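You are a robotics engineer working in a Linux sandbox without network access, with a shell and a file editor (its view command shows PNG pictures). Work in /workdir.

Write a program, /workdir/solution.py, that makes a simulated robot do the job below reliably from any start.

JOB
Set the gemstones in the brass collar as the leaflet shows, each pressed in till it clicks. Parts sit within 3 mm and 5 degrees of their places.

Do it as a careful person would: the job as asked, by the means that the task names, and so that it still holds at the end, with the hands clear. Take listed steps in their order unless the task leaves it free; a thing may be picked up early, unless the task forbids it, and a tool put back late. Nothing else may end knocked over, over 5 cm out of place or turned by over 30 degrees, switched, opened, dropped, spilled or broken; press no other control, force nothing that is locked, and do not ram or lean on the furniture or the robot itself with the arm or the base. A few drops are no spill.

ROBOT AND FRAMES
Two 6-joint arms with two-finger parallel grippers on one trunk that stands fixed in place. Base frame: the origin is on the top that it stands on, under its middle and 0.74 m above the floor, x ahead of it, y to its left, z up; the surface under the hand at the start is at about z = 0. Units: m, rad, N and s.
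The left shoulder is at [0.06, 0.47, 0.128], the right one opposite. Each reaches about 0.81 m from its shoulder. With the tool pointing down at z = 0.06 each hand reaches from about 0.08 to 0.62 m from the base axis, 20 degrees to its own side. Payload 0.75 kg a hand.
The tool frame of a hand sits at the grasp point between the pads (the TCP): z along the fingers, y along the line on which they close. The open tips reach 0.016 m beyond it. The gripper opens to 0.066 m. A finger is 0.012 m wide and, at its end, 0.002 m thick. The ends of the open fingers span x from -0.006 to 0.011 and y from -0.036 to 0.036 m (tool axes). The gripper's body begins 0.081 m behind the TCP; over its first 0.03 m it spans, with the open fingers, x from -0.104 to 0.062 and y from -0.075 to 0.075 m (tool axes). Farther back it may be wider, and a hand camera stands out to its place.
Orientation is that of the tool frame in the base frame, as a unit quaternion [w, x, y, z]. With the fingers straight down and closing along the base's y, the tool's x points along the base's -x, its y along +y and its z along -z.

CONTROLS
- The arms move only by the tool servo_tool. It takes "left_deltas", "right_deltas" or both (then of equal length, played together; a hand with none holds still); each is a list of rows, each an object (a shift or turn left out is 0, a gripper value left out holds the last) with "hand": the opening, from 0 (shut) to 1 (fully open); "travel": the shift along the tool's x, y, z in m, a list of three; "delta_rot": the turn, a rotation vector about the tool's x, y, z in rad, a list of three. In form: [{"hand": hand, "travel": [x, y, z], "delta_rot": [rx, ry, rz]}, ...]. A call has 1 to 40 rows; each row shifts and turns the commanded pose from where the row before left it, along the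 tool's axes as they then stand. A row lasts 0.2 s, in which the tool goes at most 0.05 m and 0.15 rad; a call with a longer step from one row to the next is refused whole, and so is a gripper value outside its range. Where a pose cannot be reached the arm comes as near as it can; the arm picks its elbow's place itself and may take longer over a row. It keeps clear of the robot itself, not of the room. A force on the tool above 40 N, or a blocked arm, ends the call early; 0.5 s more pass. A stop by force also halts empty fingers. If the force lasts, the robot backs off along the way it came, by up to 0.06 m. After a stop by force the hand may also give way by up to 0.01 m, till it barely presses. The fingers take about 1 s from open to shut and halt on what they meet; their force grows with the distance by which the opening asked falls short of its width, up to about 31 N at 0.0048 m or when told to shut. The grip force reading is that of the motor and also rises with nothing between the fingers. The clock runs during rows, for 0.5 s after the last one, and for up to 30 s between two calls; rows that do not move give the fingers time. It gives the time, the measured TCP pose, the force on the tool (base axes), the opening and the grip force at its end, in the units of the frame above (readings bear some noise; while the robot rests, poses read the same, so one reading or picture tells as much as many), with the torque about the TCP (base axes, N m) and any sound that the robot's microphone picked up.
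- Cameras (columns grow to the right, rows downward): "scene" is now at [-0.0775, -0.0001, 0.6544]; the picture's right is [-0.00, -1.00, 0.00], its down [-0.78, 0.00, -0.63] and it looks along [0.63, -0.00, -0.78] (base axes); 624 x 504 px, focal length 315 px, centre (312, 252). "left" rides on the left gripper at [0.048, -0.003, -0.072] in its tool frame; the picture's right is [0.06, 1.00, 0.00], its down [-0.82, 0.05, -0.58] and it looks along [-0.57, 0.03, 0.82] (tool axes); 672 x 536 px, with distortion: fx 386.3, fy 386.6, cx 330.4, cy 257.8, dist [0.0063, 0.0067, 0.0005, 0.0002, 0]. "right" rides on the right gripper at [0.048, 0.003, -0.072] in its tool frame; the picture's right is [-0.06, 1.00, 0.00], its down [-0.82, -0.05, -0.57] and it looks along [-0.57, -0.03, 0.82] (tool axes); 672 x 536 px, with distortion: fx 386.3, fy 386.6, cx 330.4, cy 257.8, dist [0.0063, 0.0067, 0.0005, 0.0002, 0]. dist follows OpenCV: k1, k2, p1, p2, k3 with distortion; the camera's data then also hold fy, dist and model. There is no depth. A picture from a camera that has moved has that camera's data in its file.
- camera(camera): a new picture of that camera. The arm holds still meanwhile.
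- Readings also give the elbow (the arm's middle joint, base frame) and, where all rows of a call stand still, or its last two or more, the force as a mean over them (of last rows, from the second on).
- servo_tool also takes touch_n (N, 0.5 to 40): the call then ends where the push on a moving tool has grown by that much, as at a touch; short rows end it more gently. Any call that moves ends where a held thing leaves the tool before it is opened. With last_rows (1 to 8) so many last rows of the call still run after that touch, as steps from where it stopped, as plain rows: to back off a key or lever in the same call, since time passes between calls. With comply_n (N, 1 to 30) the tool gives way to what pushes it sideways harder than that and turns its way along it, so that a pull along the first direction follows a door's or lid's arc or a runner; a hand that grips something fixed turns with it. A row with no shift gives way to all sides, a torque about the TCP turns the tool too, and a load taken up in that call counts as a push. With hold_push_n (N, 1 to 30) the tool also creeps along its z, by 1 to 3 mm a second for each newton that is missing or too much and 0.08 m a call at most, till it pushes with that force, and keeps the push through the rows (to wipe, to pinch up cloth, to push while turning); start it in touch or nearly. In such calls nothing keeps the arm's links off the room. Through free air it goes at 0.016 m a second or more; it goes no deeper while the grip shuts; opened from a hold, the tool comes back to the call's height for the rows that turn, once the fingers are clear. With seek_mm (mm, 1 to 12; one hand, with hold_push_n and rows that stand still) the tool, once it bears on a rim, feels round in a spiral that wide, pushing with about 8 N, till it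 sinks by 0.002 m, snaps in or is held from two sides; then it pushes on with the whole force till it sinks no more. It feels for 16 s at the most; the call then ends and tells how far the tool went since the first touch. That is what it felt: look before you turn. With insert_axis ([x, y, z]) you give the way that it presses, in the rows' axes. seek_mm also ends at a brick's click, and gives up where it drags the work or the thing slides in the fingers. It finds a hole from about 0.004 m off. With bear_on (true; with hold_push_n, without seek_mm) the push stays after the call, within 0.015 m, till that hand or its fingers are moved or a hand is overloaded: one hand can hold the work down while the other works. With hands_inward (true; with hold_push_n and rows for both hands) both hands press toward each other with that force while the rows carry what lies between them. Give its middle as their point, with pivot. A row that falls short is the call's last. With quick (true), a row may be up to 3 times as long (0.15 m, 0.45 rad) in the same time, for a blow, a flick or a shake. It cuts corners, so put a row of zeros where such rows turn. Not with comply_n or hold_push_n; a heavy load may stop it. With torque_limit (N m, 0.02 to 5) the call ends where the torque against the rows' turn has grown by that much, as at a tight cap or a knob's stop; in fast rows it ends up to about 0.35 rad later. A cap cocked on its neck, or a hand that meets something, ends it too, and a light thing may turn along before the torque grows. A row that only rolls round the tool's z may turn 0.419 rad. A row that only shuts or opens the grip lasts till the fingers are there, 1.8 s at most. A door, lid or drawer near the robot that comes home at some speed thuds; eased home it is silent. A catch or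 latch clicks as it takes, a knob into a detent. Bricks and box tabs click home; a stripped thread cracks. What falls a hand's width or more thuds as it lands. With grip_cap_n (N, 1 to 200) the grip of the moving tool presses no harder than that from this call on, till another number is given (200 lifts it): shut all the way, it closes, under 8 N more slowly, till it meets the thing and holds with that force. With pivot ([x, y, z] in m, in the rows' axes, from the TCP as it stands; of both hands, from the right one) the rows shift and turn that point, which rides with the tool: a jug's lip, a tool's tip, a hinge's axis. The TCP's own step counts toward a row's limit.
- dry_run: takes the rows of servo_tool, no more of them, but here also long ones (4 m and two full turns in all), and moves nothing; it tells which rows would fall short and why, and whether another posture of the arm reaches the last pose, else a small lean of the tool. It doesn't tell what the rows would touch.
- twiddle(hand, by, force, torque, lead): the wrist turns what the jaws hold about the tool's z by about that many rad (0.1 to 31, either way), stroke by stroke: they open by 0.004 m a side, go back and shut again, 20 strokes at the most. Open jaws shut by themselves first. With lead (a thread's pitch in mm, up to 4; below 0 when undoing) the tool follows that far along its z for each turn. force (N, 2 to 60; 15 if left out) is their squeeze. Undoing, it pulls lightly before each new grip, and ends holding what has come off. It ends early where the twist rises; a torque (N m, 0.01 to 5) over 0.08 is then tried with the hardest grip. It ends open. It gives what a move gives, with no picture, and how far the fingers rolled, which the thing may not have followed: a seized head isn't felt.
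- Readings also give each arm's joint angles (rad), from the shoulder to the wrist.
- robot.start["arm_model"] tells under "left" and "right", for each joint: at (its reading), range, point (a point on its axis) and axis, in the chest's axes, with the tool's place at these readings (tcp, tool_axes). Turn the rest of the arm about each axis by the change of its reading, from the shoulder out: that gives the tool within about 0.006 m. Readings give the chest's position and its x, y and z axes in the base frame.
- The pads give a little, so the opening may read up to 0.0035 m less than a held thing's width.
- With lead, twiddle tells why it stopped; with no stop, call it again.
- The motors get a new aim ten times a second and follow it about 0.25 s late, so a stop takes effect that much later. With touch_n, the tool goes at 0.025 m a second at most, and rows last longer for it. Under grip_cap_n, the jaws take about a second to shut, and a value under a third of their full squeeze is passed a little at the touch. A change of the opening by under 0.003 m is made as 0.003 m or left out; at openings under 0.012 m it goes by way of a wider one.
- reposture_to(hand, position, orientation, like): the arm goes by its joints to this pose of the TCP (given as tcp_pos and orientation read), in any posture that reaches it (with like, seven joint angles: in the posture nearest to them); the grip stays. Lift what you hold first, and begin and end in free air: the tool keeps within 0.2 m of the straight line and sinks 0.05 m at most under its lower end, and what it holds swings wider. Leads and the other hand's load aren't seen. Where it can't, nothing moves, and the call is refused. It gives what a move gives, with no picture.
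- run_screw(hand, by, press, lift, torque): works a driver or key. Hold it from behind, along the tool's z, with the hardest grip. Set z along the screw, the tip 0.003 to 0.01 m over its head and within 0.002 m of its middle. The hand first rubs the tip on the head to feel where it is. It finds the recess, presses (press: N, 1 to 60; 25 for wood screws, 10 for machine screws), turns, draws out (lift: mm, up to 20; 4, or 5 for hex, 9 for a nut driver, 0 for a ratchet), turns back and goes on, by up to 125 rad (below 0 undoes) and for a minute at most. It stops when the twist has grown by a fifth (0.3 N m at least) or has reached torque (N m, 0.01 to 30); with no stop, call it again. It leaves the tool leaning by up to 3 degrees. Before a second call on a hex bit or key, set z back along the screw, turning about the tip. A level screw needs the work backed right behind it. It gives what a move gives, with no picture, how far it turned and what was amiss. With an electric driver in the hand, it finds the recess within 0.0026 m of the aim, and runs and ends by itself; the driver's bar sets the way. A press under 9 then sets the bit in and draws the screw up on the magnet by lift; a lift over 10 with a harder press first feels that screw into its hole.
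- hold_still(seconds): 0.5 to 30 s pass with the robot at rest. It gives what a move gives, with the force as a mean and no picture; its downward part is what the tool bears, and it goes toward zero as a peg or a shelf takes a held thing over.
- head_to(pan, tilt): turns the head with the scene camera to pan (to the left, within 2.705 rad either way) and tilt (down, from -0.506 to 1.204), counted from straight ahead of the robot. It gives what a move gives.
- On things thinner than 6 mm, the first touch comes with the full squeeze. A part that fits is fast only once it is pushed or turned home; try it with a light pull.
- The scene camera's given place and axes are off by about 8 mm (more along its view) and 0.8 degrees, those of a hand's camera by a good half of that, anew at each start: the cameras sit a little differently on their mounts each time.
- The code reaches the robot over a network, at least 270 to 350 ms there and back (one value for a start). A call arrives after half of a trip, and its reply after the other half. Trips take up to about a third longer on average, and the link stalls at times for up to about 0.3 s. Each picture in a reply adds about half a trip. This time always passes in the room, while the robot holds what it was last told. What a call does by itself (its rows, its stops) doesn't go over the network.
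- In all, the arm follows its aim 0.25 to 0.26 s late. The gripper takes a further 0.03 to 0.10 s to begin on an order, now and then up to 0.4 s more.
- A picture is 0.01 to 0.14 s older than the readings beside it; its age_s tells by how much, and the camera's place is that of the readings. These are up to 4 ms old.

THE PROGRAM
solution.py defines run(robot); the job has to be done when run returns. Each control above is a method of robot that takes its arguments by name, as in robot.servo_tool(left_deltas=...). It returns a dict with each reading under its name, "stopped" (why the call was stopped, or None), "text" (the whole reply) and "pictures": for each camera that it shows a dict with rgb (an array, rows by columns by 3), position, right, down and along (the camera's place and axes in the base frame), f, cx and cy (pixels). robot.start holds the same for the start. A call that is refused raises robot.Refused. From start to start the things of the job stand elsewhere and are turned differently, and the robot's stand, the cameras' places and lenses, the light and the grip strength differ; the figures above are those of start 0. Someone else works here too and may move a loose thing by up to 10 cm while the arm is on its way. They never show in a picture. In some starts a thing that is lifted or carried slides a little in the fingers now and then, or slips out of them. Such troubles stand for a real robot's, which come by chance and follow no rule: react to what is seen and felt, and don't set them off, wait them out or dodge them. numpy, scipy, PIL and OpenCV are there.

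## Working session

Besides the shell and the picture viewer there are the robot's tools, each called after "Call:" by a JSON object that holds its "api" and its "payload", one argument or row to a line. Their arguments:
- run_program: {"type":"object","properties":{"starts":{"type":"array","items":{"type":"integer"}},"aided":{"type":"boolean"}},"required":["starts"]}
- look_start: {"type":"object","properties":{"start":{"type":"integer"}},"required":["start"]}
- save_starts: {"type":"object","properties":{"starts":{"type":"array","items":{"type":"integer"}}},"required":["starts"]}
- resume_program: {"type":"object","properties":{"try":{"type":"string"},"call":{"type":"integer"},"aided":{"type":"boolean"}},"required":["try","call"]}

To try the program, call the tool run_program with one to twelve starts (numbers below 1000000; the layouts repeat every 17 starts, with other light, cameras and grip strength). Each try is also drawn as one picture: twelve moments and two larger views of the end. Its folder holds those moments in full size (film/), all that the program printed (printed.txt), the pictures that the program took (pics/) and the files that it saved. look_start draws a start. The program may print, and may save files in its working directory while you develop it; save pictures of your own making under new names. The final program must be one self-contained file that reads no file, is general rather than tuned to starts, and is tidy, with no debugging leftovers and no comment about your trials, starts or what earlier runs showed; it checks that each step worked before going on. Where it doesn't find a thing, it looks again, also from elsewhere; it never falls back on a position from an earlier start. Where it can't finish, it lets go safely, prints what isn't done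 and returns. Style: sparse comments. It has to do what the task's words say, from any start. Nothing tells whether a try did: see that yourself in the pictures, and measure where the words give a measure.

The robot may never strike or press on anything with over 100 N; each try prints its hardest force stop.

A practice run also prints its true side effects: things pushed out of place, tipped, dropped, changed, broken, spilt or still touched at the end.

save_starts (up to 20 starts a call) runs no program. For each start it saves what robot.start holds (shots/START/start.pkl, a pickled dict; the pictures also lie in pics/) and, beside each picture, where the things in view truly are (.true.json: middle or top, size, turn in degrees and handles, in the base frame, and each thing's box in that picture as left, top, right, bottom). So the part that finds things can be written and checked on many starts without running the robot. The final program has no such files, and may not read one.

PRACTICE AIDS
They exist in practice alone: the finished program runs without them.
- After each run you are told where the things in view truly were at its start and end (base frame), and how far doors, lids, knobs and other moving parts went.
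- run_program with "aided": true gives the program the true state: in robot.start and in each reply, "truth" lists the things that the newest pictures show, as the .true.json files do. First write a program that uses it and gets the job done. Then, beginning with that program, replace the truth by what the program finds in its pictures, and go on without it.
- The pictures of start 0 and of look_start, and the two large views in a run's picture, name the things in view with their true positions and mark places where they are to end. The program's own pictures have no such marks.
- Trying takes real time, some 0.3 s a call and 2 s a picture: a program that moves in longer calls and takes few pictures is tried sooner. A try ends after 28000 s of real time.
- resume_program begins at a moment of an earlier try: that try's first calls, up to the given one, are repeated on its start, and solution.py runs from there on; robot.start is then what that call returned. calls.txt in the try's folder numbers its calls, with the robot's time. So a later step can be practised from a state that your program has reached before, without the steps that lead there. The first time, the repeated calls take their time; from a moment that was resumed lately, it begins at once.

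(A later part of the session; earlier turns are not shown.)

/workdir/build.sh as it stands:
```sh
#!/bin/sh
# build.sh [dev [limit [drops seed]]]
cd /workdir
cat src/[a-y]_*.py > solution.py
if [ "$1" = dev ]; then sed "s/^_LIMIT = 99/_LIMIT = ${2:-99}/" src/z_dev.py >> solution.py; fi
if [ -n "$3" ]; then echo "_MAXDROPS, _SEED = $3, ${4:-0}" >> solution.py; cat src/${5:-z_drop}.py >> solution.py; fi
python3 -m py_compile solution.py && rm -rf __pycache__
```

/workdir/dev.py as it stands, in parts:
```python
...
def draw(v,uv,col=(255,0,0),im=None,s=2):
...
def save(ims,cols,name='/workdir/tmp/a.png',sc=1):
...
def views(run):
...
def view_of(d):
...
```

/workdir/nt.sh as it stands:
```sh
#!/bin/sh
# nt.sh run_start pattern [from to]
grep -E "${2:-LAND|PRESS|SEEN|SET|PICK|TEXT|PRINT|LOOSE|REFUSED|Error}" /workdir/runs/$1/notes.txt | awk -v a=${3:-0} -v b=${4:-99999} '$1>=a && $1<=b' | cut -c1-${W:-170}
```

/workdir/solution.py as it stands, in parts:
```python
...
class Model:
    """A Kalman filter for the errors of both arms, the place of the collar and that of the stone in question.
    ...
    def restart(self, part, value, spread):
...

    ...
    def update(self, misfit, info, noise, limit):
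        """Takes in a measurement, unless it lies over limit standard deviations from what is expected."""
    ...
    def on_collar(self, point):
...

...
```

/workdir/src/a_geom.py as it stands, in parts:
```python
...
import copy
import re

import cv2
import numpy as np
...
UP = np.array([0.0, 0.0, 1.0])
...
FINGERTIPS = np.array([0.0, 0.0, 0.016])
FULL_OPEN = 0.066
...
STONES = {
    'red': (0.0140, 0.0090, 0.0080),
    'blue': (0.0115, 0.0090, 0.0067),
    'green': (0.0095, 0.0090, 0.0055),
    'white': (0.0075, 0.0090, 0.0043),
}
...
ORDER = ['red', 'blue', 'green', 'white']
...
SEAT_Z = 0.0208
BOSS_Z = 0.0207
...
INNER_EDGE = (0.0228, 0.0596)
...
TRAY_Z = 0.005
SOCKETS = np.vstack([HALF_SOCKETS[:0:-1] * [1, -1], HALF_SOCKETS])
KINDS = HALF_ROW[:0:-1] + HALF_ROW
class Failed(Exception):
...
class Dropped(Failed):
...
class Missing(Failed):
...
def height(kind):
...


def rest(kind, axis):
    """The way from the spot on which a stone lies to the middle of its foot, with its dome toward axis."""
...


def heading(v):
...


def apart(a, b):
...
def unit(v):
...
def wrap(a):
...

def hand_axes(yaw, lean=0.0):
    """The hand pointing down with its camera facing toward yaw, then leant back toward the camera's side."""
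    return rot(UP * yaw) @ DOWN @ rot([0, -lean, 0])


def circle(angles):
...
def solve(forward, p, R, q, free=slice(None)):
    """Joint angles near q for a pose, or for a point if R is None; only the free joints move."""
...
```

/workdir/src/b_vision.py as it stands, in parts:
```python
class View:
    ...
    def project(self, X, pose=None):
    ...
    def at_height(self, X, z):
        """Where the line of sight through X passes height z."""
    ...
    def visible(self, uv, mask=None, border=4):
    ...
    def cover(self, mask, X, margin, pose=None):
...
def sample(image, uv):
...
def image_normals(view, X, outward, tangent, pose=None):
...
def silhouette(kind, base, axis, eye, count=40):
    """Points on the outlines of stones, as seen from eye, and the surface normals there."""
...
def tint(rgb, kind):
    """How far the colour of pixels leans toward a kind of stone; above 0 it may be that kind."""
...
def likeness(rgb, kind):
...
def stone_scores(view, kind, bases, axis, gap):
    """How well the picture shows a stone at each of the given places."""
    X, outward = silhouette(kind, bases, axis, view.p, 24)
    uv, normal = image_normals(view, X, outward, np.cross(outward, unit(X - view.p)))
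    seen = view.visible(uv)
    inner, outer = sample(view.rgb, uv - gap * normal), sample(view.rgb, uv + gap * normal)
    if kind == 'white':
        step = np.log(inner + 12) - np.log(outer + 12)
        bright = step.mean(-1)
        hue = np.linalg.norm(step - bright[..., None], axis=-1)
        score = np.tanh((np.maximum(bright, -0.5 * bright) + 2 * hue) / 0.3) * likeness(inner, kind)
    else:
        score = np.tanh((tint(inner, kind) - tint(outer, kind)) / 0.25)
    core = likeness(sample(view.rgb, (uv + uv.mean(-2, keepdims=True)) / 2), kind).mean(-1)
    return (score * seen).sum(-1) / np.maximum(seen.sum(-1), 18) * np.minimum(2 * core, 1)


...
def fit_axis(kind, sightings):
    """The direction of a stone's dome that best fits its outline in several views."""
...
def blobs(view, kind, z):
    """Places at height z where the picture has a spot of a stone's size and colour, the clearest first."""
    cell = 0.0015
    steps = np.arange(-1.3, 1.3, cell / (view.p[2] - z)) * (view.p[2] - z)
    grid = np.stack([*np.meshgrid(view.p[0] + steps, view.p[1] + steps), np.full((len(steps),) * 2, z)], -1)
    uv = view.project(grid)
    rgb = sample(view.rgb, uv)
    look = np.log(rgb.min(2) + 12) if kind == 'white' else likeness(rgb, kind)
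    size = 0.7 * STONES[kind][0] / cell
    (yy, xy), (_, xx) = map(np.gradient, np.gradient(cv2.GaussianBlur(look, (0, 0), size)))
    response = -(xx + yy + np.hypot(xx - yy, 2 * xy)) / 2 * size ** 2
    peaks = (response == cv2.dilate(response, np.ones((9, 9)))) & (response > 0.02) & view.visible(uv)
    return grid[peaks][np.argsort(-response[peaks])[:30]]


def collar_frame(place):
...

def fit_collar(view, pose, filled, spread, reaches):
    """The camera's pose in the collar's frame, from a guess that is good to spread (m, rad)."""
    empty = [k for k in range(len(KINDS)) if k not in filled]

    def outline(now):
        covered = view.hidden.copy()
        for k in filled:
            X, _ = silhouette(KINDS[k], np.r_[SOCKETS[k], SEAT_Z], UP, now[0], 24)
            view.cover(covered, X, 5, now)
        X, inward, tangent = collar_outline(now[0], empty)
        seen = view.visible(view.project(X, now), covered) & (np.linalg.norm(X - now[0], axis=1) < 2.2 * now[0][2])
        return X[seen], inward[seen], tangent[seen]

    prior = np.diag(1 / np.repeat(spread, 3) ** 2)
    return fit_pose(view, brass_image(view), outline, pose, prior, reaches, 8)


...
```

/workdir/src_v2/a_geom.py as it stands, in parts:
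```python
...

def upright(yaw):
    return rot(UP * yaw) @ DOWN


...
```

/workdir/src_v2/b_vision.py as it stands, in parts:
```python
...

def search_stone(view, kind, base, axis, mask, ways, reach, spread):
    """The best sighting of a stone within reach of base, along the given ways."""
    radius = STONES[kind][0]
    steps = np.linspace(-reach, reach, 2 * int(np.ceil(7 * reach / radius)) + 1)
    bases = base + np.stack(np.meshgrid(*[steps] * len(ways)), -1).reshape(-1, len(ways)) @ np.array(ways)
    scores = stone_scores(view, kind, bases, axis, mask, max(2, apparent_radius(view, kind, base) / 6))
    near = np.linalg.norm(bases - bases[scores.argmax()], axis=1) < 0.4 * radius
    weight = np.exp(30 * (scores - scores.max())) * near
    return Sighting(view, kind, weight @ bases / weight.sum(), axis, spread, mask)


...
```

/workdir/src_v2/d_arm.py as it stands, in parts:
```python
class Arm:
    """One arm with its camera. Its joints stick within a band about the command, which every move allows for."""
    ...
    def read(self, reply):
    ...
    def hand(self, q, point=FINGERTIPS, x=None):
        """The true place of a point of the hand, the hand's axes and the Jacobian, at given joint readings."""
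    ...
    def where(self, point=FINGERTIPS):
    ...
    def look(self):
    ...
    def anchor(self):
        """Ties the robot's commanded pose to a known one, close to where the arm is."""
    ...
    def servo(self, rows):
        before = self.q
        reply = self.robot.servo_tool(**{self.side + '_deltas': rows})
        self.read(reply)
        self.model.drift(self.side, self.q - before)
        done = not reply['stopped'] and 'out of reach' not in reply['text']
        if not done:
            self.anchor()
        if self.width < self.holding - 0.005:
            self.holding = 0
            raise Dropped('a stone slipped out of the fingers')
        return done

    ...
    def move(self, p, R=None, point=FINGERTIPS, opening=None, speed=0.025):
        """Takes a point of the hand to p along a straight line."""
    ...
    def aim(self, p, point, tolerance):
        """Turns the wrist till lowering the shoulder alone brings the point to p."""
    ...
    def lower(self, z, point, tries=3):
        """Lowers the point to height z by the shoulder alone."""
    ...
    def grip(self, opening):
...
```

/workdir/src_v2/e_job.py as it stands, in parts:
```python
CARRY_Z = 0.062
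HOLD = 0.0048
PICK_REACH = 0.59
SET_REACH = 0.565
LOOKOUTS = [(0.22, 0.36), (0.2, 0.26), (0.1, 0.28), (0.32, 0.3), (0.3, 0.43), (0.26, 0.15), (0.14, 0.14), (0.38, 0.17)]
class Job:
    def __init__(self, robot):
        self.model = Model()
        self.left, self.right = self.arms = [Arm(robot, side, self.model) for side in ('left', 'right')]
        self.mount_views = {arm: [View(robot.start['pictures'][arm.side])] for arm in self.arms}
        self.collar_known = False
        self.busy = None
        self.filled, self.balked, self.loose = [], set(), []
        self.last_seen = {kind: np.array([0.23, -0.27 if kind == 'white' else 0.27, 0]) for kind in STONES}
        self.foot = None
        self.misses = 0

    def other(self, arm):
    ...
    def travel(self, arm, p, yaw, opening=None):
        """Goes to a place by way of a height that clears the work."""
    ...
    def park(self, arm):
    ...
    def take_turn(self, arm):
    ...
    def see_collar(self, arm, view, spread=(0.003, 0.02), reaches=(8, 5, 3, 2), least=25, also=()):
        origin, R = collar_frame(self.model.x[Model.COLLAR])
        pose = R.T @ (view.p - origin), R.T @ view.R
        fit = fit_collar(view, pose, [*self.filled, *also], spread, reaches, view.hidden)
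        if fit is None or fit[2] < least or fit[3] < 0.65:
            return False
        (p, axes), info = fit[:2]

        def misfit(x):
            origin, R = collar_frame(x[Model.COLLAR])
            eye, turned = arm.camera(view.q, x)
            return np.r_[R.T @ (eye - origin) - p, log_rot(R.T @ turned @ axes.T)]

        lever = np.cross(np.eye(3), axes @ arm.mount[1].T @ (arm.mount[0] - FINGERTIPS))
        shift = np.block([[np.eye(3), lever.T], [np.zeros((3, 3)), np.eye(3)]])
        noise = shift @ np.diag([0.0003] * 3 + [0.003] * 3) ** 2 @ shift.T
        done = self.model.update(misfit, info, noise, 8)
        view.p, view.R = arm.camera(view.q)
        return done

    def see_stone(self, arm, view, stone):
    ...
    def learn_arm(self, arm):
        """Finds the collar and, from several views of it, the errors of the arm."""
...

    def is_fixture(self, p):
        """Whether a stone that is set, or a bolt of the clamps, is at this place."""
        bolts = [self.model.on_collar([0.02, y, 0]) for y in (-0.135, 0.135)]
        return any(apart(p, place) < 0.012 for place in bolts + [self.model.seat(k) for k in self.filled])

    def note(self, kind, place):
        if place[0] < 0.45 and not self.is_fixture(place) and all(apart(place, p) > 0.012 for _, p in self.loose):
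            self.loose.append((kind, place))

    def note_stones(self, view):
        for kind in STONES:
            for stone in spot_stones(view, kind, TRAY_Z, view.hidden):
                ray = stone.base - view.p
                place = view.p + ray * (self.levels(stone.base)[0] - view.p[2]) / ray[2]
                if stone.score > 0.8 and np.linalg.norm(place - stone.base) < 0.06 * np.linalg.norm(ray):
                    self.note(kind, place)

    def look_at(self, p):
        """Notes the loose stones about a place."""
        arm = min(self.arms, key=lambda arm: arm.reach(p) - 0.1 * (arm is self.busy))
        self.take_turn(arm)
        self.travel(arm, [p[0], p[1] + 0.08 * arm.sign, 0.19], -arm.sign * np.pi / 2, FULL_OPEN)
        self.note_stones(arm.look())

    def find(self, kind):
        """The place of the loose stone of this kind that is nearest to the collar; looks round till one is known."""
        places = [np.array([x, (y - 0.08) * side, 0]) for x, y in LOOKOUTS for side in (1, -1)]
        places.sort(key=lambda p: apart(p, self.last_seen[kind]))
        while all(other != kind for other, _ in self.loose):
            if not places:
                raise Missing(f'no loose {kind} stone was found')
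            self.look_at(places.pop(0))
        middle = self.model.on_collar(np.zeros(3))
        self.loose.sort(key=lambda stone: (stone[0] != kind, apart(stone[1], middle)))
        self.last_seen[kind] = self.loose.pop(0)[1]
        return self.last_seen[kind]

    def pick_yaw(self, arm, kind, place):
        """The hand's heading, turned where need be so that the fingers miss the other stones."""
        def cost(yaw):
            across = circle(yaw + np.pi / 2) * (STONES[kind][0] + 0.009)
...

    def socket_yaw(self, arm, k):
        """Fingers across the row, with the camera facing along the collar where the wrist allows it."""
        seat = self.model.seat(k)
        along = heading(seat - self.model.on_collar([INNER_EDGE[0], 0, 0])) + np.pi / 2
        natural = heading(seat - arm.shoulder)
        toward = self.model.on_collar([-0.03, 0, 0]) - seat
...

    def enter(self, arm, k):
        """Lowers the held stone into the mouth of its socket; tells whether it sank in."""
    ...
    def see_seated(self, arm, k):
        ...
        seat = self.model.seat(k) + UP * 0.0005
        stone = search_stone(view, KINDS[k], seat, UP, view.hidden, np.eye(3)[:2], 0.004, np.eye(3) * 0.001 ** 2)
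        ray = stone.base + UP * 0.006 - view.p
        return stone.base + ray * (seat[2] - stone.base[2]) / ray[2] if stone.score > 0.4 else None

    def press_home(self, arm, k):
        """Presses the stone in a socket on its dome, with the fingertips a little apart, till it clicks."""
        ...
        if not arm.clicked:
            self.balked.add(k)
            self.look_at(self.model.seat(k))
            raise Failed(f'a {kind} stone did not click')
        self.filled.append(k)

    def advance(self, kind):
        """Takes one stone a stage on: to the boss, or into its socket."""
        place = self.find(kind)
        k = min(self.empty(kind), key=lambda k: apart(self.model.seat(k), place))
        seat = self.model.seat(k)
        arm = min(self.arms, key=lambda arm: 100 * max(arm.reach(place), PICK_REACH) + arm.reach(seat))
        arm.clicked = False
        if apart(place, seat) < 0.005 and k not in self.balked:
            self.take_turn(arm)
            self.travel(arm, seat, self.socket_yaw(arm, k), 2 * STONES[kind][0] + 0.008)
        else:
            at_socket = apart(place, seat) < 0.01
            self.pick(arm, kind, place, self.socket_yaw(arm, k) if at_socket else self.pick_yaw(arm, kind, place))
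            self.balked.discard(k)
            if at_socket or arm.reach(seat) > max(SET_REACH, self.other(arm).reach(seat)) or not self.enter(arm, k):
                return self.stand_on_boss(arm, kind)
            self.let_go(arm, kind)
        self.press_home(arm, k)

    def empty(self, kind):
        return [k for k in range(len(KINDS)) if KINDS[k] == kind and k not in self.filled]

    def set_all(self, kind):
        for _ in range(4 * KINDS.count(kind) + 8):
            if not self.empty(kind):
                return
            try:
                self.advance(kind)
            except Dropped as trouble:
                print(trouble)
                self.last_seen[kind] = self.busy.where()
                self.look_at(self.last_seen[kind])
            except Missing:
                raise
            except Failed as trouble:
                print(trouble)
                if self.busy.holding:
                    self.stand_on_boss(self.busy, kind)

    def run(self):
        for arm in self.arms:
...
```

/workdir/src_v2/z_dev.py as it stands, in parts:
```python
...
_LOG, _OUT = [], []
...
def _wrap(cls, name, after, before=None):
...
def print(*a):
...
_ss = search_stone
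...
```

```bash
cd /workdir; cat > edit.py <<'E'
def sub(path, *pairs):
    s=open(path).read()
    for a,b in pairs:
        assert s.count(a)==1,(path,a,s.count(a))
        s=s.replace(a,b)
    open(path,'w').write(s)
E
python3 - <<'E'
from edit import sub
sub('src/b_vision.py',("return grid[peaks][np.argsort(-response[peaks])[:30]]","return grid[peaks][np.argsort(-response[peaks])[:60]]"))
s=open('src/e_job.py').read()
s=s.replace('upright(','hand_axes(').replace("spread, reaches, view.hidden)","spread, reaches)")
s=s.replace('''        self.filled, self.balked, self.loose = [], set(), []
''','''        self.filled, self.balked = [], set()
        self.loose, self.misses, self.to_check = [], [], []
        self.tumbled = set()
''').replace('''        self.foot = None
        self.misses = 0
''','''        self.foot, self.dome = None, -UP
''')
a=s.index('    def is_fixture')
s=s[:a]+'''    def is_fixture(self, p):
        """Whether a stone that is set, or a clamp of the stand, is at this place."""
        return (any(apart(p, self.model.on_collar([0.02, y, 0])) < 0.017 for y in (-0.135, 0.135))
                or any(apart(p, self.model.seat(k)) < 0.012 for k in self.filled))

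    def is_new(self, p):
        return p[0] < FARTHEST and not self.is_fixture(p) and all(apart(p, known) > 0.012 for _, known in self.loose)

    def missed(self, p):
        return sum(apart(p, other) < 0.015 for other in self.misses)

    def note(self, kind, place):
        if self.is_new(place):
            self.loose.append((kind, place))

    def note_stones(self, view):
        for kind in filter(self.empty, STONES):
            half = height(kind) / 2
            for spot in blobs(view, kind, TRAY_Z + half):
                level = self.levels(spot)[0]
                place = view.at_height(spot, level + half) - UP * half
                if not self.is_new(place):
                    continue
                if kind in self.tumbled:
                    stone = search_tumbled(view, kind, place, 0.003)
                    found = stone.sure
                else:
                    stone = search_stone(view, kind, place, UP, 0.003, 0.01)
                    found = stone.sure and stone.score > 0.8 and abs(stone.base[2] - level) < 0.06 * view.p[2]
                if found:
                    self.note(kind, view.at_height(stone.middle, level + half) - UP * half)

    def look_at(self, p):
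        """Notes the loose stones about a place."""
        arm = min(self.arms, key=lambda arm: arm.reach(p) - 0.1 * (arm is self.busy))
        self.take_turn(arm)
        self.travel(arm, [p[0], p[1] + 0.08 * arm.sign, 0.19], -arm.sign * np.pi / 2, FULL_OPEN)
        self.note_stones(arm.look())

    def find(self, kind):
        """The place of the loose stone of this kind that is nearest to the collar; looks round till one is known."""
        while self.to_check:
            self.look_at(self.to_check.pop())
        lookouts = [np.array([x, (y - 0.08) * side, 0]) for x, y in LOOKOUTS for side in (1, -1)]
        for lookout in sorted(lookouts, key=lambda p: apart(p, self.last_seen[kind])):
            if any(other == kind and self.missed(p) < 3 for other, p in self.loose):
                break
            self.look_at(lookout)
        if all(other != kind for other, _ in self.loose):
            if kind in self.tumbled:
                raise Missing(f'no loose {kind} stone was found')
            self.tumbled.add(kind)
            return self.find(kind)
        middle = self.model.on_collar(np.zeros(3))
        self.loose.sort(key=lambda stone: (stone[0] != kind, self.missed(stone[1]) // 3, apart(stone[1], middle)))
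        self.last_seen[kind] = self.loose.pop(0)[1]
        return self.last_seen[kind]

    def examine(self, arm, kind, place):
        """Looks at a stone from three sides; returns its place and the direction of its dome."""
        sightings = []
        for yaw in heading(place - arm.shoulder) / 2 + np.array([-1.1, 0, 1.1]) * arm.sign:
            self.travel(arm, place - 0.07 * circle(yaw) + UP * 0.045, yaw, FULL_OPEN)
            view = arm.look()
            if place[2] > TRAY_Z:
                self.see_collar(arm, view)
            stone = search_tumbled(view, kind, place, 0.012)
            if stone.score > 0.5 and stone.outline > 0.6:
                sightings.append((view, stone))
        middles = [view.at_height(stone.middle, place[2] + height(kind) / 2) for view, stone in sightings]
        if len(middles) < 2 or self.is_fixture(np.mean(middles, 0)):
            self.misses += [place] * 3
            self.note_stones(view)
            raise Failed(f'a {kind} stone is not where it was seen')
        axis = fit_axis(kind, sightings)
        return np.r_[np.median(middles, 0)[:2], place[2]], UP if axis[2] > 0.85 else axis

    def clear_yaw(self, arm, kind, place, wanted, turns):
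        """The hand's heading, turned from the one wanted where need be so that the fingers miss the other stones."""
        def cost(turn):
            across = circle(wanted + turn + np.pi / 2) * (STONES[kind][0] + 0.009)
            gaps = [apart(p, place + side * across) - STONES[other][0] for other, p in others for side in (-1, 1)]
            return abs(turn) + 500 * max(0, 0.012 - min(gaps, default=1))

        others = self.loose + [(KINDS[k], self.model.seat(k)) for k in self.filled]
        natural = heading(place - arm.shoulder)
        return natural + np.clip(wrap(wanted + min(turns, key=cost) - natural), -2.85, 2.85)

    def pick_yaw(self, arm, kind, place):
        wanted = heading(place - arm.shoulder) + (0, 0.8, -0.8, 1.4)[self.missed(place) % 4]
        return self.clear_yaw(arm, kind, place, wanted, np.arange(-1.2, 1.3, 0.2))

    def close_in(self, arm, kind, place, axis, yaw, lean):
        """Brings the open fingers down to a stone, looking at it twice; returns the middle of its foot."""
        model, levels, offset = self.model, self.levels(place), rest(kind, axis)
        model.restart(Model.STONE, np.r_[place[:2], levels[0]] + offset, [0.01, 0.01, 0.004])
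        self.travel(arm, np.r_[place[:2], levels[0] + 0.045], yaw, 2 * STONES[kind][0] + 0.015)
        for reach in (0.012, 0.003):
            view = arm.look()
            if levels[0] > TRAY_Z:
                self.see_collar(arm, view)
            stone = search_stone(view, kind, model.x[Model.STONE], axis, reach, 0.004)
            if stone.score < 0.45 or not self.see_stone(arm, view, stone) or self.is_fixture(stone.base):
                self.note_stones(view)
                raise Failed(f'a {kind} stone is no longer where it was seen')
            if reach > 0.01:
                top = levels[0] + offset[2] + rest(kind, -axis)[2]
                arm.move(np.r_[(model.x[Model.STONE] - offset)[:2], top + 0.007], hand_axes(yaw, lean), speed=0.008)
        on_table = model.x[Model.STONE][2] - offset[2] < 0.0047 - 0.3 * STONES[kind][0]
        z = levels[-1 if on_table else 0] + offset[2]
        model.update(lambda x: x[Model.STONE][2:] - z, np.eye(1) * 1e9, np.eye(1) * 0.0003 ** 2, 3)
        return np.r_[model.x[Model.STONE][:2], z]

    def pick(self, arm, kind, place, axis, yaw, lean=0.0):
        """Takes a stone by its wall; an upright one by the upper half, so that its foot can enter a socket."""
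        self.misses.append(place)
        base, R = self.close_in(arm, kind, place, axis, yaw, lean), hand_axes(yaw, lean)
        radius, wall, _ = STONES[kind]
        goal = base + axis * wall / 2 + R[:, 2] * (-0.0003 if axis is UP else 0.003)
        least = 2 * radius if abs(axis @ R[:, 1]) < 0.5 else height(kind)
        for _ in range(3):
            arm.move(goal + UP * 0.004, R, speed=0.008)
            arm.aim(goal, FINGERTIPS, 0.0008)
            arm.lower(goal[2], FINGERTIPS)
            if arm.where()[2] > goal[2] + 0.003:
                break
            arm.grip(0)
            p, axes, _ = arm.hand(arm.q)
            slip = axes.T @ (goal - p) * [1, 0, 1]
            self.foot, self.dome = FINGERTIPS + axes.T @ (base - goal) + slip, axes.T @ axis
            closed_on_it = least - 0.004 < arm.width < 2 * radius + 0.002
            if closed_on_it and abs(slip[2]) < 0.0017 and abs(slip[0]) < 0.0035:
                arm.holding = arm.width
                self.misses = [other for other in self.misses if apart(other, place) > 0.015]
                return
            arm.grip(2 * radius + 0.015)
            if not closed_on_it:
                break
        self.note(kind, base - rest(kind, axis))
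        raise Failed(f'the fingers did not close well on a {kind} stone')

    def hover(self, arm, kind):
        """Looks where the held stone is in the hand, and where the collar is."""
        view = arm.look()
        close = copy.copy(view)
        close.p, close.R = arm.mount
        close.hidden = np.zeros_like(view.hidden)
        stone = search_stone(close, kind, self.foot, self.dome, 0.004, 0.002, np.eye(3)[::2])
        if stone.sure:
            ray, change = stone.base - close.p, stone.base - self.foot
            noise = np.eye(3) * 0.0001 ** 2 + np.outer(ray, ray) * 0.01 ** 2
            spread = np.eye(3) * (0.0005 ** 2 + np.sum(np.cross(change, unit(ray)) ** 2))
            self.foot = self.foot + spread @ np.linalg.solve(spread + noise, change)
        close.cover(view.hidden, silhouette(kind, self.foot, self.dome, close.p)[0], 6)
        self.see_collar(arm, view)

    def bring(self, arm, kind, target, yaw):
        """Brings the held stone over a point of the collar's frame."""
        self.travel(arm, self.model.on_collar(target) + hand_axes(yaw) @ (FINGERTIPS - self.foot), yaw)
        self.hover(arm, kind)

    def let_go(self, arm, kind):
        """Opens the fingers and lifts them just over the stone."""
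        arm.grip(2 * STONES[kind][0] + 0.008)
        arm.move(arm.where() + UP * (height(kind) + 0.008), speed=0.01)

    def stand_on_boss(self, arm, kind, lean=0.0):
        """Puts the held stone on the boss inside the collar, where both arms reach it."""
        middle = self.model.on_collar([INNER_EDGE[0], 0, BOSS_Z])
        target = np.array([INNER_EDGE[0] - 0.01, np.clip(-middle[1], -0.02, 0.02), BOSS_Z])
        yaw = heading(middle - arm.shoulder)
        if self.dome[2] > -0.85:
            yaw = self.leaning_yaw(arm)
            target[:2] = INNER_EDGE[0], 0.025 * arm.sign
        self.bring(arm, kind, target, yaw)
        R, spot = hand_axes(yaw, lean), self.model.on_collar(target)
        underside = self.foot - R.T @ rest(kind, R @ self.dome)
        arm.move(spot + UP * 0.007, R, underside, speed=0.008)
        arm.lower(spot[2] - 0.003, underside, 1)
        self.note(kind, np.r_[arm.where(underside)[:2], spot[2]])
        self.let_go(arm, kind)

    def leaning_yaw(self, arm):
        """A heading at the boss in which the hand can lean far back, clear of the trunk and of the leaflets."""
        return heading(self.model.on_collar([INNER_EDGE[0], 0, 0]) - arm.shoulder) - 0.7 * arm.sign

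    def turn_up(self, arm, kind, place, axis):
        """Takes a tipped stone and puts it on the boss with its dome raised, so that it settles a stage nearer upright."""
        if axis[2] > -0.75:
            wanted = heading(axis) + self.missed(place) % 2 * np.pi / 2
            self.pick(arm, kind, place, axis, self.clear_yaw(arm, kind, place, wanted, np.arange(-1, 2) * np.pi / 2))
            lean = np.clip(np.arctan2(-self.dome[0], -self.dome[2]), 0, BACK_LEAN)
        elif apart(place, self.model.on_collar([INNER_EDGE[0], 0.025 * arm.sign, 0])) < 0.015:
            self.pick(arm, kind, place, axis, self.leaning_yaw(arm) + np.pi, -FORWARD_LEAN)
            lean = BACK_LEAN
        else:
            self.pick(arm, kind, place, axis, self.pick_yaw(arm, kind, place))
            lean = 0.0
        self.stand_on_boss(arm, kind, lean)

'''+s[s.index('    def socket_yaw'):s.index('    def advance')]+'''    def advance(self, kind):
        """Takes one stone a stage on: to the boss, or into its socket."""
        place, axis = self.find(kind), UP
        k = min(self.empty(kind), key=lambda k: apart(self.model.seat(k), place))
        seat = self.model.seat(k)
        arm = min(self.arms, key=lambda arm: 100 * max(arm.reach(place), PICK_REACH) + arm.reach(seat))
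        self.take_turn(arm)
        arm.clicked = False
        if kind in self.tumbled:
            place, axis = self.examine(arm, kind, place)
        if axis is not UP:
            return self.turn_up(arm, kind, place, axis)
        if apart(place, seat) < 0.005 and k not in self.balked:
            self.travel(arm, seat, self.socket_yaw(arm, k), 2 * STONES[kind][0] + 0.008)
        else:
            at_socket = apart(place, seat) < 0.01
            self.pick(arm, kind, place, UP, self.socket_yaw(arm, k) if at_socket else self.pick_yaw(arm, kind, place))
            self.balked.discard(k)
            if at_socket or arm.reach(seat) > max(SET_REACH, self.other(arm).reach(seat)) or not self.enter(arm, k):
                return self.stand_on_boss(arm, kind)
            self.let_go(arm, kind)
        self.press_home(arm, k)

    def empty(self, kind):
        return [k for k in range(len(KINDS)) if KINDS[k] == kind and k not in self.filled]

    def set_all(self, kind):
        setbacks = 0
        while self.empty(kind):
            setbacks += 1
            if setbacks > 16:
                raise Failed(f'a {kind} stone could not be set')
            try:
                if self.busy.holding:
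                    self.stand_on_boss(self.busy, kind)
                count = len(self.filled)
                self.advance(kind)
                if len(self.filled) > count:
                    setbacks = 0
            except Missing:
                raise
            except Dropped as trouble:
                print(trouble)
                self.tumbled.add(kind)
                self.last_seen[kind] = self.busy.where()
                self.to_check = [self.model.on_collar(np.zeros(3)), self.last_seen[kind]]
            except Failed as trouble:
                print(trouble)

    def withdraw(self):
        """Puts down what is still held and takes both hands clear of the work."""
        for arm in self.arms:
            with suppress(Failed):
                if arm.holding:
                    self.stand_on_boss(arm, next(filter(self.empty, ORDER)))
            with suppress(Failed):
                if arm is self.busy:
                    self.park(arm)

    def run(self):
        try:
            for arm in self.arms:
                arm.anchor()
            for arm in (self.right, self.left):
                self.learn_arm(arm)
            for kind in ORDER:
                self.set_all(kind)
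        except Failed as trouble:
            print(trouble)
            print('not done:', ', '.join(f'{len(self.empty(kind))} {kind}' for kind in filter(self.empty, ORDER)),
                  'still to be set')
        self.withdraw()


def run(robot):
    Job(robot).run()
'''
s=s.replace("""        stone = search_stone(view, KINDS[k], seat, UP, view.hidden, np.eye(3)[:2], 0.004, np.eye(3) * 0.001 ** 2)
""","""        stone = search_stone(view, KINDS[k], seat, UP, 0.004, 0.001)
""").replace("""            self.balked.add(k)
            self.look_at(self.model.seat(k))
""","""            self.balked.add(k)
            self.tumbled.add(kind)
            self.note(kind, self.model.seat(k) if place is None else place)
            self.to_check = [self.model.seat(k)]
""").replace("HOLD = 0.0048\n","FARTHEST = 0.47\nBACK_LEAN = 0.87\nFORWARD_LEAN = 0.7\n")
open('src/e_job.py','w').write(s)
sub('src/a_geom.py',("import re\n","import re\nfrom contextlib import suppress\n"))
sub('src/d_arm.py',("""        reply = self.robot.servo_tool(**{self.side + '_deltas': rows})
""","""        try:
            reply = self.robot.servo_tool(**{self.side + '_deltas': rows})
        except self.robot.Refused as refusal:
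            self.anchor()
            raise Failed(f'a move was refused: {refusal}')
"""))
sub('src/z_dev.py',("""def search_stone(view, kind, base, axis, mask, ways, reach, spread):
    r = _ss(view, kind, base, axis, mask, ways, reach, spread)
    if spread[0, 0] < 0.009 ** 2: note(""","""_wrap(Job, 'examine', lambda s, r, b, arm, kind, place: note('EXAMINED', kind, place * 1000, r[0] * 1000, 'tilt', np.degrees(np.arccos(r[1][2])), 'az', np.degrees(heading(r[1])), 'truth', _near(r[0])))
_wrap(Job, 'stand_on_boss', lambda s, r, b, arm, kind, lean=0: note('BOSS', kind, 'lean', lean, 'dome', s.dome))
def _near(p):
    t = [x for n, _, c in _LOG[-6:] for x in c.get('truth') or [] if 'gem' in x['name'] and apart(x['centre'], p) < 0.016]
    return t and (t[-1]['centre'], t[-1]['tilt'])
_st = search_tumbled
def search_tumbled(view, kind, place, reach):
    r = _st(view, kind, place, reach)
    if reach > 0.01: note('  tumbled', kind, 'score', r.score, 'outline', r.outline, 'close', r.closeness, 'off', (r.middle - place) * 1000, r.axis)
    return r
def search_stone(view, kind, base, axis, reach, spread, *a):
    r = _ss(view, kind, base, axis, reach, spread, *a)
    if spread not in (0.01, 0.003): note("""))
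E
./build.sh dev; grep -n "HOLD\|upright(" solution.py; (python3 replay.py 018_start27 018_start30 018_start33 017_start14 017_start18| tail -5) & (python3 replay.py 018_start39 017_start19 017_start21 017_start23 017_start24| tail -5); wait
```

```text
018_start39 90 531 531
017_start19 91 534 534
017_start21 93 550 550
017_start23 90 523 523
017_start24 91 543 543
018_start27 106 627 627
018_start30 97 588 588
018_start33 90 525 525
017_start14 107 636 636
017_start18 92 566 566
```

```bash
cd /workdir; cat > an21.py <<'E'
from dev import *
import re,time
for run in sys.argv[1:]:
    old={int(l.split()[0]):eval(l.split('LOOSE')[1]) for l in open(f'runs/{run}/notes.txt') if ' LOOSE ' in l}
    out=[]
    for d in views(run):
        if d['n'] not in old: continue
        j=Job.__new__(Job);j.model=Model();j.model.x[30:34]=d['collar'];j.filled=d['filled'];j.loose=[];j.tumbled=set()
        v=view_of(d);t0=time.time();j.note_stones(v);t=time.time()-t0
        new=[(k[0],p[:2]*1000) for k,p in j.loose]
        m=lambda a,B:min([apart(a[1],b[1]) for b in B if b[0]==a[0]],default=99)
        extra=[(a[0],a[1].round().tolist()) for a in new if m(a,old[d['n']])>6]
        lost=[a for a in old[d['n']] if m(a,new)>6 and v.visible(v.project(np.r_[np.array(a[1])/1000,0.01]),None,20)]
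        out.append('%d:%d %.1fs %s %s'%(d['n'],len(new),t,extra or '',('LOST',lost) if lost else ''))
    print(run,*out,sep=' | ')
E
python3 an21.py 018_start27 018_start30 018_start33 017_start14 017_start18 > tmp/o1 & python3 an21.py 018_start39 017_start19 017_start21 017_start23 017_start24 > tmp/o2; wait; cat tmp/o1 tmp/o2
```

```text
018_start27 | 39:6 0.2s   | 111:4 0.2s   | 114:5 0.1s   | 219:1 0.2s   | 368:5 0.1s   | 547:0 0.2s   | 552:0 0.2s   | 557:0 0.2s   | 562:0 0.2s   | 567:0 0.1s   | 572:0 0.1s   | 577:1 0.1s  
018_start30 | 39:7 0.2s   | 126:5 0.2s  ('LOST', [('w', [239.3, -266.2])]) | 499:0 0.2s   | 504:0 0.2s   | 509:0 0.1s   | 514:0 0.2s   | 519:0 0.1s   | 524:0 0.2s   | 529:0 0.1s   | 534:2 0.2s [('w', [172.0, 15.0])] 
018_start33 | 39:7 0.2s   | 298:6 0.1s  
017_start14 | 39:6 0.2s   | 102:3 0.2s   | 105:4 0.2s   | 108:1 0.2s   | 111:4 0.1s   | 185:1 0.2s   | 279:1 0.2s   | 407:6 0.1s  
017_start18 | 39:7 0.1s   | 343:5 0.2s   | 504:1 0.1s  
018_start39 | 39:7 0.2s   | 303:4 0.1s   | 425:2 0.2s  
017_start19 | 45:7 0.2s   | 304:6 0.1s  
017_start21 | 39:7 0.2s   | 44:2 0.1s   | 48:5 0.2s   | 339:5 0.2s   | 497:1 0.1s  
017_start23 | 39:4 0.2s   | 101:4 0.2s   | 266:0 0.3s   | 271:0 0.2s   | 276:1 0.3s [('w', [162.0, -70.0])] ('LOST', [('g', [63.4, 163.1])]) | 332:6 0.2s  
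017_start24 | 39:7 0.2s   | 309:2 0.1s   | 344:2 0.1s   | 410:3 0.1s  
```

```bash
cd /workdir; cat > an22.py <<'E'
from dev import *
ims=[]
for a in sys.argv[1:]:
    run,n=a.split(':');d=[d for d in views(run) if d['n']==int(n)][0]
    j=Job.__new__(Job);j.model=Model();j.model.x[30:34]=d['collar'];j.filled=d['filled'];j.loose=[];j.tumbled=set()
    v=view_of(d);j.note_stones(v)
    im=draw(v,np.zeros((0,2)),s=1)
    for k,p in j.loose: cv2.circle(im,tuple(v.project(p+UP*0.006).round().astype(int).tolist()),18,(255,0,0),1)
    cv2.putText(im,a,(5,520),0,0.7,(255,255,0),2);ims.append(im)
save(ims,3,sc=0.85)
E
python3 an22.py 018_start30:534 017_start23:276 018_start27:547 018_start27:577 018_start30:499 017_start23:266; W=200 ./nt.sh 017_start23 'LOOSE|PICK |PRINT' 260 300
```

```text
 266 LOOSE []
 271 LOOSE []
 276 LOOSE [('g', [63.4, 163.1])]
 276 PICK left green [63.41, 163.14, 5.0]
 295 PICK right green [230.79, -17.77, 20.5]
```

View /workdir/tmp/a.png

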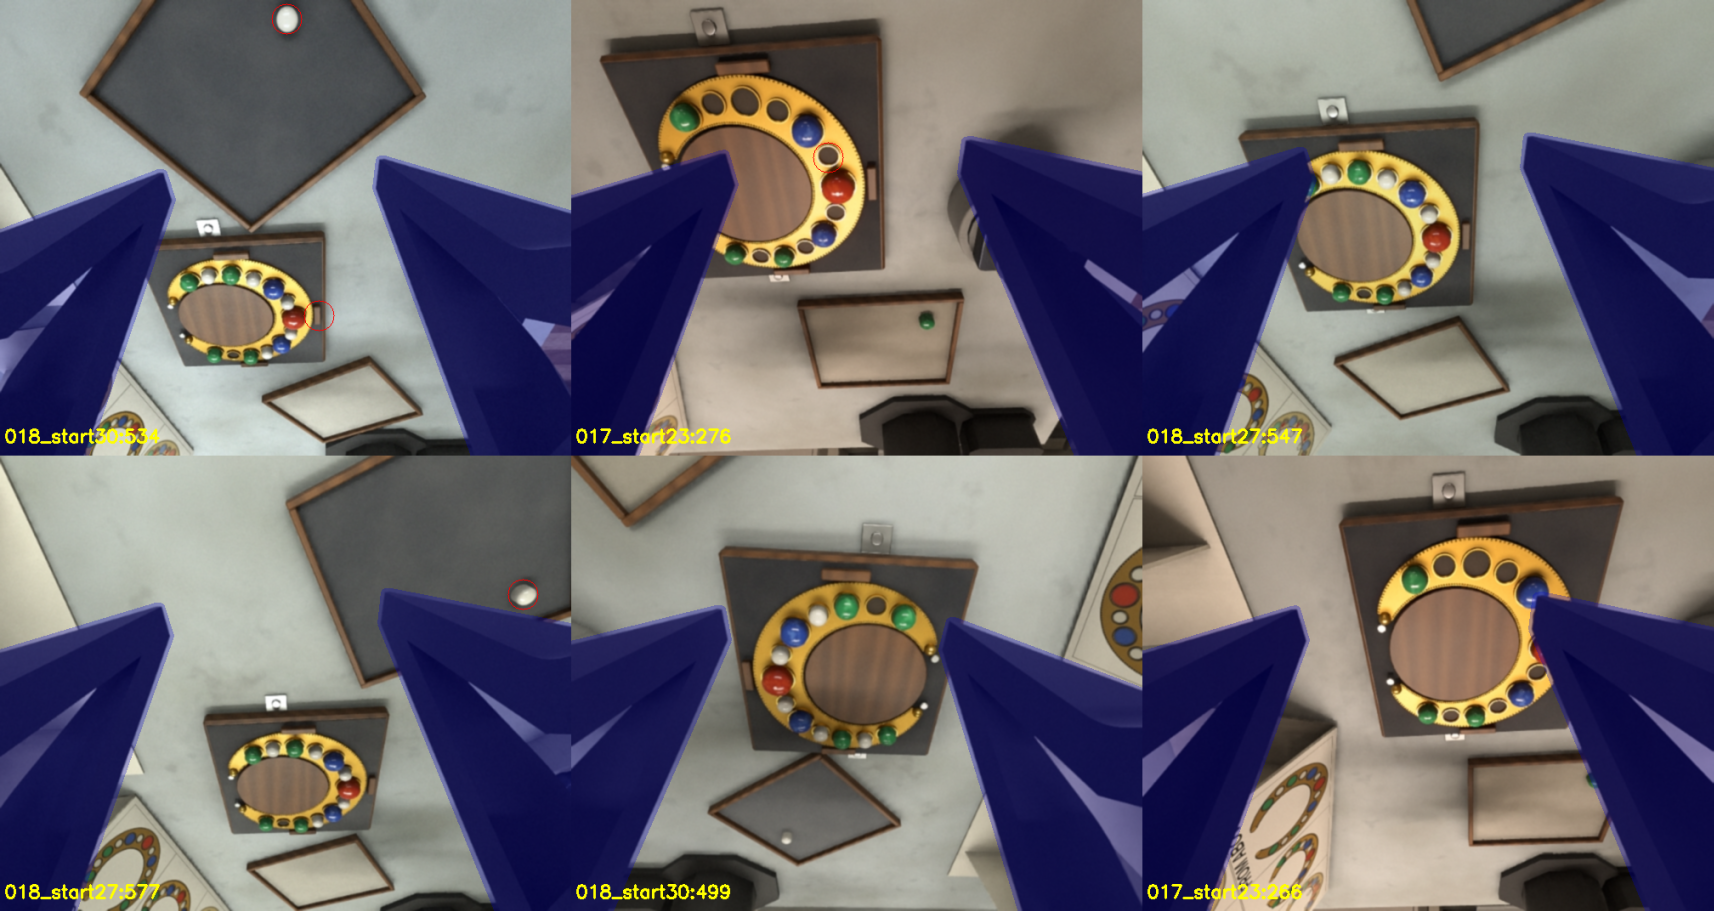

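```bash
cd /workdir; python3 - <<'E'
from edit import sub
sub('src/b_vision.py',("""    if kind == 'white':
        step = np.log(inner + 12) - np.log(outer + 12)
        bright = step.mean(-1)
        hue = np.linalg.norm(step - bright[..., None], axis=-1)
        score = np.tanh((np.maximum(bright, -0.5 * bright) + 2 * hue) / 0.3) * likeness(inner, kind)
    else:
        score = np.tanh((tint(inner, kind) - tint(outer, kind)) / 0.25)
    core = likeness(sample(view.rgb, (uv + uv.mean(-2, keepdims=True)) / 2), kind).mean(-1)
    return (score * seen).sum(-1) / np.maximum(seen.sum(-1), 18) * np.minimum(2 * core, 1)
""","""    core = sample(view.rgb, (uv + uv.mean(-2, keepdims=True)) / 2)
    solid = np.minimum(2 * likeness(core, kind).mean(-1), 1)
    if kind == 'white':
        step = np.log(inner + 12) - np.log(outer + 12)
        bright = step.mean(-1)
        hue = np.linalg.norm(step - bright[..., None], axis=-1)
        score = np.tanh((np.maximum(bright, -0.5 * bright) + 2 * hue) / 0.3) * likeness(inner, kind)
        solid *= np.clip(5 * core.mean((-2, -1)) / (inner.mean((-2, -1)) + 1) - 3.3, 0, 1)
    else:
        score = np.tanh((tint(inner, kind) - tint(outer, kind)) / 0.25)
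    return (score * seen).sum(-1) / np.maximum(seen.sum(-1), 18) * solid
"""))
sub('src/e_job.py',("""                if not self.is_new(place):
                    continue
""","""                if not self.is_new(place) or (level > TRAY_Z and kind not in self.tumbled):
                    continue
"""),("""        self.last_seen[kind] = self.loose.pop(0)[1]
        return self.last_seen[kind]
""","""        place = self.loose.pop(0)[1]
        if place[2] <= TRAY_Z:
            self.last_seen[kind] = place
        return place
"""))
E
cat > an23.py <<'E'
from dev import *
R=[];E=[]
for run in sys.argv[1:]:
    for d in views(run):
        if d['n']<250 or d['n']%2: continue
        v=view_of(d);o,Rc=collar_frame(d['collar'])
        for k in range(1,13,2):
            b=o+Rc@np.r_[SOCKETS[k],SEAT_Z];uv=v.project(b)
            if not v.visible(uv,None,30) or np.linalg.norm(b-v.p)>0.3 or d['holding']: continue
            s=search_stone(v,'white',b,UP,0.003,0.001)
            X,out=silhouette('white',s.base,UP,v.p,24);uv,n=image_normals(v,X,out,np.cross(out,unit(X-v.p)))
            if v.visible(uv).mean()<0.9: continue
            inner=sample(v.rgb,uv-2.5*n);core=sample(v.rgb,(uv+uv.mean(0))/2)
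            (R if k in d['filled'] else E).append((core.mean()/inner.mean(),s.score,s.outline,d['n']))
R=np.array(R);E=np.array(E)
print('filled',len(R),np.percentile(R[:,:3],[0,2,10,50,100],axis=0).round(2).T)
print('empty',len(E),np.percentile(E[:,:3],[0,50,75,90,100],axis=0).round(2).T)
E
python3 an23.py 018_start27 018_start30 018_start33 017_start14 017_start18 & python3 an23.py 018_start39 017_start19 017_start21 017_start23 017_start24; wait
cat > src/z_drop.py <<'E'

# forced drops, for trying the recovery
_rng = np.random.default_rng(_SEED)
_servo = Arm.servo
_DROPS = [0]
_JOB = []
_wrap(Job, 'find', lambda s, r, b, kind: _JOB.append((s, kind)))
_DONE = {}
def _dropping(s, rows):
    far = np.linalg.norm([r['travel'] for r in rows], axis=1).sum()
    key = _JOB and len(_JOB[-1][0].filled)
    if s.holding and s.where()[2] > 0.05 and far > 0.02 and _DROPS[0] < _MAXDROPS and key not in _DONE and _rng.random() < (0.7 if far > 0.1 else 0.1):
        i = int(_rng.integers(0, max(1, len(rows) - 3) if far > 0.1 else 2))
        rows = [dict(r) for r in rows[:i + 3]]; rows[i]['hand'] = (s.holding + 0.008) / FULL_OPEN
        s.holding = 0; _DROPS[0] += 1; _DONE[key] = 1
        _servo(s, rows); s.anchor(); s.grip(0)
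        note('FORCED at', s.where() * 1000)
        raise Dropped('forced drop')
    return _servo(s, rows)
Arm.servo = _dropping
_KNOWN = []
def _truth(s, r, b):
    t = _LOG[-1][2].get('truth') or []
    for x in (t['things'] if isinstance(t, dict) else t):
        if 'gem' in x['name'] and all(x['name'] != y['name'] or np.abs(np.subtract(x['centre'], y['centre'])).max() > 0.004 or abs(x['tilt'] - y['tilt']) > 5 for y in _KNOWN):
            _KNOWN.append(x)
            if _DROPS[0] and not s.holding and (x['tilt'] > 3 or _LOG[-4:] and any('FORCED' in o for o in _OUT[-12:])): note('TRUTH', x['name'], x['centre'], 'tilt', x['tilt'])
_wrap(Arm, 'look', _truth)
E
./build.sh dev 99 13 5
```

```text
filled 11 [[0.89 0.9  0.94 1.1  1.51]
 [0.72 0.73 0.76 0.86 1.  ]
 [0.76 0.77 0.78 0.9  0.97]]
empty 43 [[0.56 1.13 1.29 1.37 1.67]
 [0.   0.5  0.98 1.   1.  ]
 [0.38 0.75 0.9  0.96 1.  ]]
filled 35 [[1.04 1.04 1.08 1.24 1.49]
 [0.61 0.61 0.7  0.99 1.  ]
 [0.68 0.7  0.75 0.86 1.  ]]
empty 46 [[0.6  1.12 1.31 1.36 1.94]
 [0.   0.54 1.   1.   1.  ]
 [0.31 0.69 0.89 0.95 0.99]]
```

Call:
{"api": "run_program", "payload": {
  "starts": [29],
  "aided": true
}}

```text
start 29: the program ran to its end; ended at 2897 s after 1396 calls; force stops 0; side effects: none; picture: runs/020_start29/film.png
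truly, at the start (base frame, m): red gemstone middle [0.3, 0.251, 0.014], turned -99.0 degrees; white gemstone middle [0.15, -0.227, 0.012], turned -72.0 degrees; white gemstone middle [0.173, -0.299, 0.012], turned -72.0 degrees; blue gemstone middle [0.35, 0.188, 0.013], turned -99.0 degrees; blue gemstone middle [0.251, 0.311, 0.013], turned -99.0 degrees; white gemstone middle [0.205, -0.221, 0.012], turned -72.0 degrees; white gemstone middle [0.228, -0.292, 0.012], turned -72.0 degrees; green gemstone middle [0.366, 0.293, 0.012], turned -99.0 degrees; green gemstone middle [0.235, 0.205, 0.012], turned -99.0 degrees; white gemstone middle [0.261, -0.215, 0.012], turned -72.0 degrees; white gemstone middle [0.284, -0.286, 0.012], turned -72.0 degrees; green gemstone middle [0.292, 0.195, 0.012], turned -99.0 degrees; green gemstone middle [0.309, 0.305, 0.012], turned -99.0 degrees; brass collar middle [0.313, 0.01, 0.024], turned -90.0 degrees; large stone tray middle [0.3, 0.251, 0.006], turned -99.0 degrees; small stone tray middle [0.219, -0.264, 0.006], turned -72.0 degrees
truly, at the end (base frame, m): red gemstone middle [0.253, 0.012, 0.03], turned -146.0 degrees; white gemstone middle [0.15, -0.227, 0.012], turned -72.0 degrees; white gemstone middle [0.173, -0.299, 0.012], turned -72.0 degrees; blue gemstone middle [0.264, 0.132, 0.011], turned -144.0 degrees; blue gemstone middle [0.272, 0.062, 0.029], turned -145.0 degrees; white gemstone middle [0.205, -0.221, 0.012], turned -72.0 degrees; white gemstone middle [0.228, -0.292, 0.012], turned -72.0 degrees; green gemstone middle [0.368, 0.29, 0.012], turned -100.0 degrees; green gemstone middle [0.236, 0.204, 0.012], turned -100.0 degrees; white gemstone middle [0.261, -0.215, 0.012], turned -72.0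 degrees; white gemstone middle [0.284, -0.286, 0.012], turned -72.0 degrees; green gemstone middle [0.292, 0.193, 0.012], turned -100.0 degrees; green gemstone middle [0.312, 0.303, 0.012], turned -100.0 degrees; small stone tray middle [0.219, -0.264, 0.006], turned -72.0 degrees; large stone tray middle [0.302, 0.249, 0.006], turned -100.0 degrees; brass collar middle [0.313, 0.011, 0.024], turned -91.0 degrees
86 forced drop
111 the fingers did not close well on a blue stone
133 the fingers did not close well on a blue stone
489 forced drop
523 the fingers did not close well on a blue stone
543 the fingers did not close well on a blue stone
571 the fingers did not close well on a blue stone
646 the fingers did not close well on a blue stone
722 the fingers did not close well on a blue stone
798 the fingers did not close well on a blue stone
874 the fingers did not close well on a blue stone
951 the fingers did not close well on a blue stone
1027 the fingers did not close well on a blue stone
1103 the fingers did not close well on a blue stone
1121 a blue stone is not where it was seen
1186 a blue stone is not where it was seen
1251 a blue stone is not where it was seen
1316 a blue stone is not where it was seen
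1393 the fingers did not close well on a blue stone
1393 a blue stone could not be set
1393 not done: 1 blue, 4 green, 6 white still to be set
calls 1396 set 2
```

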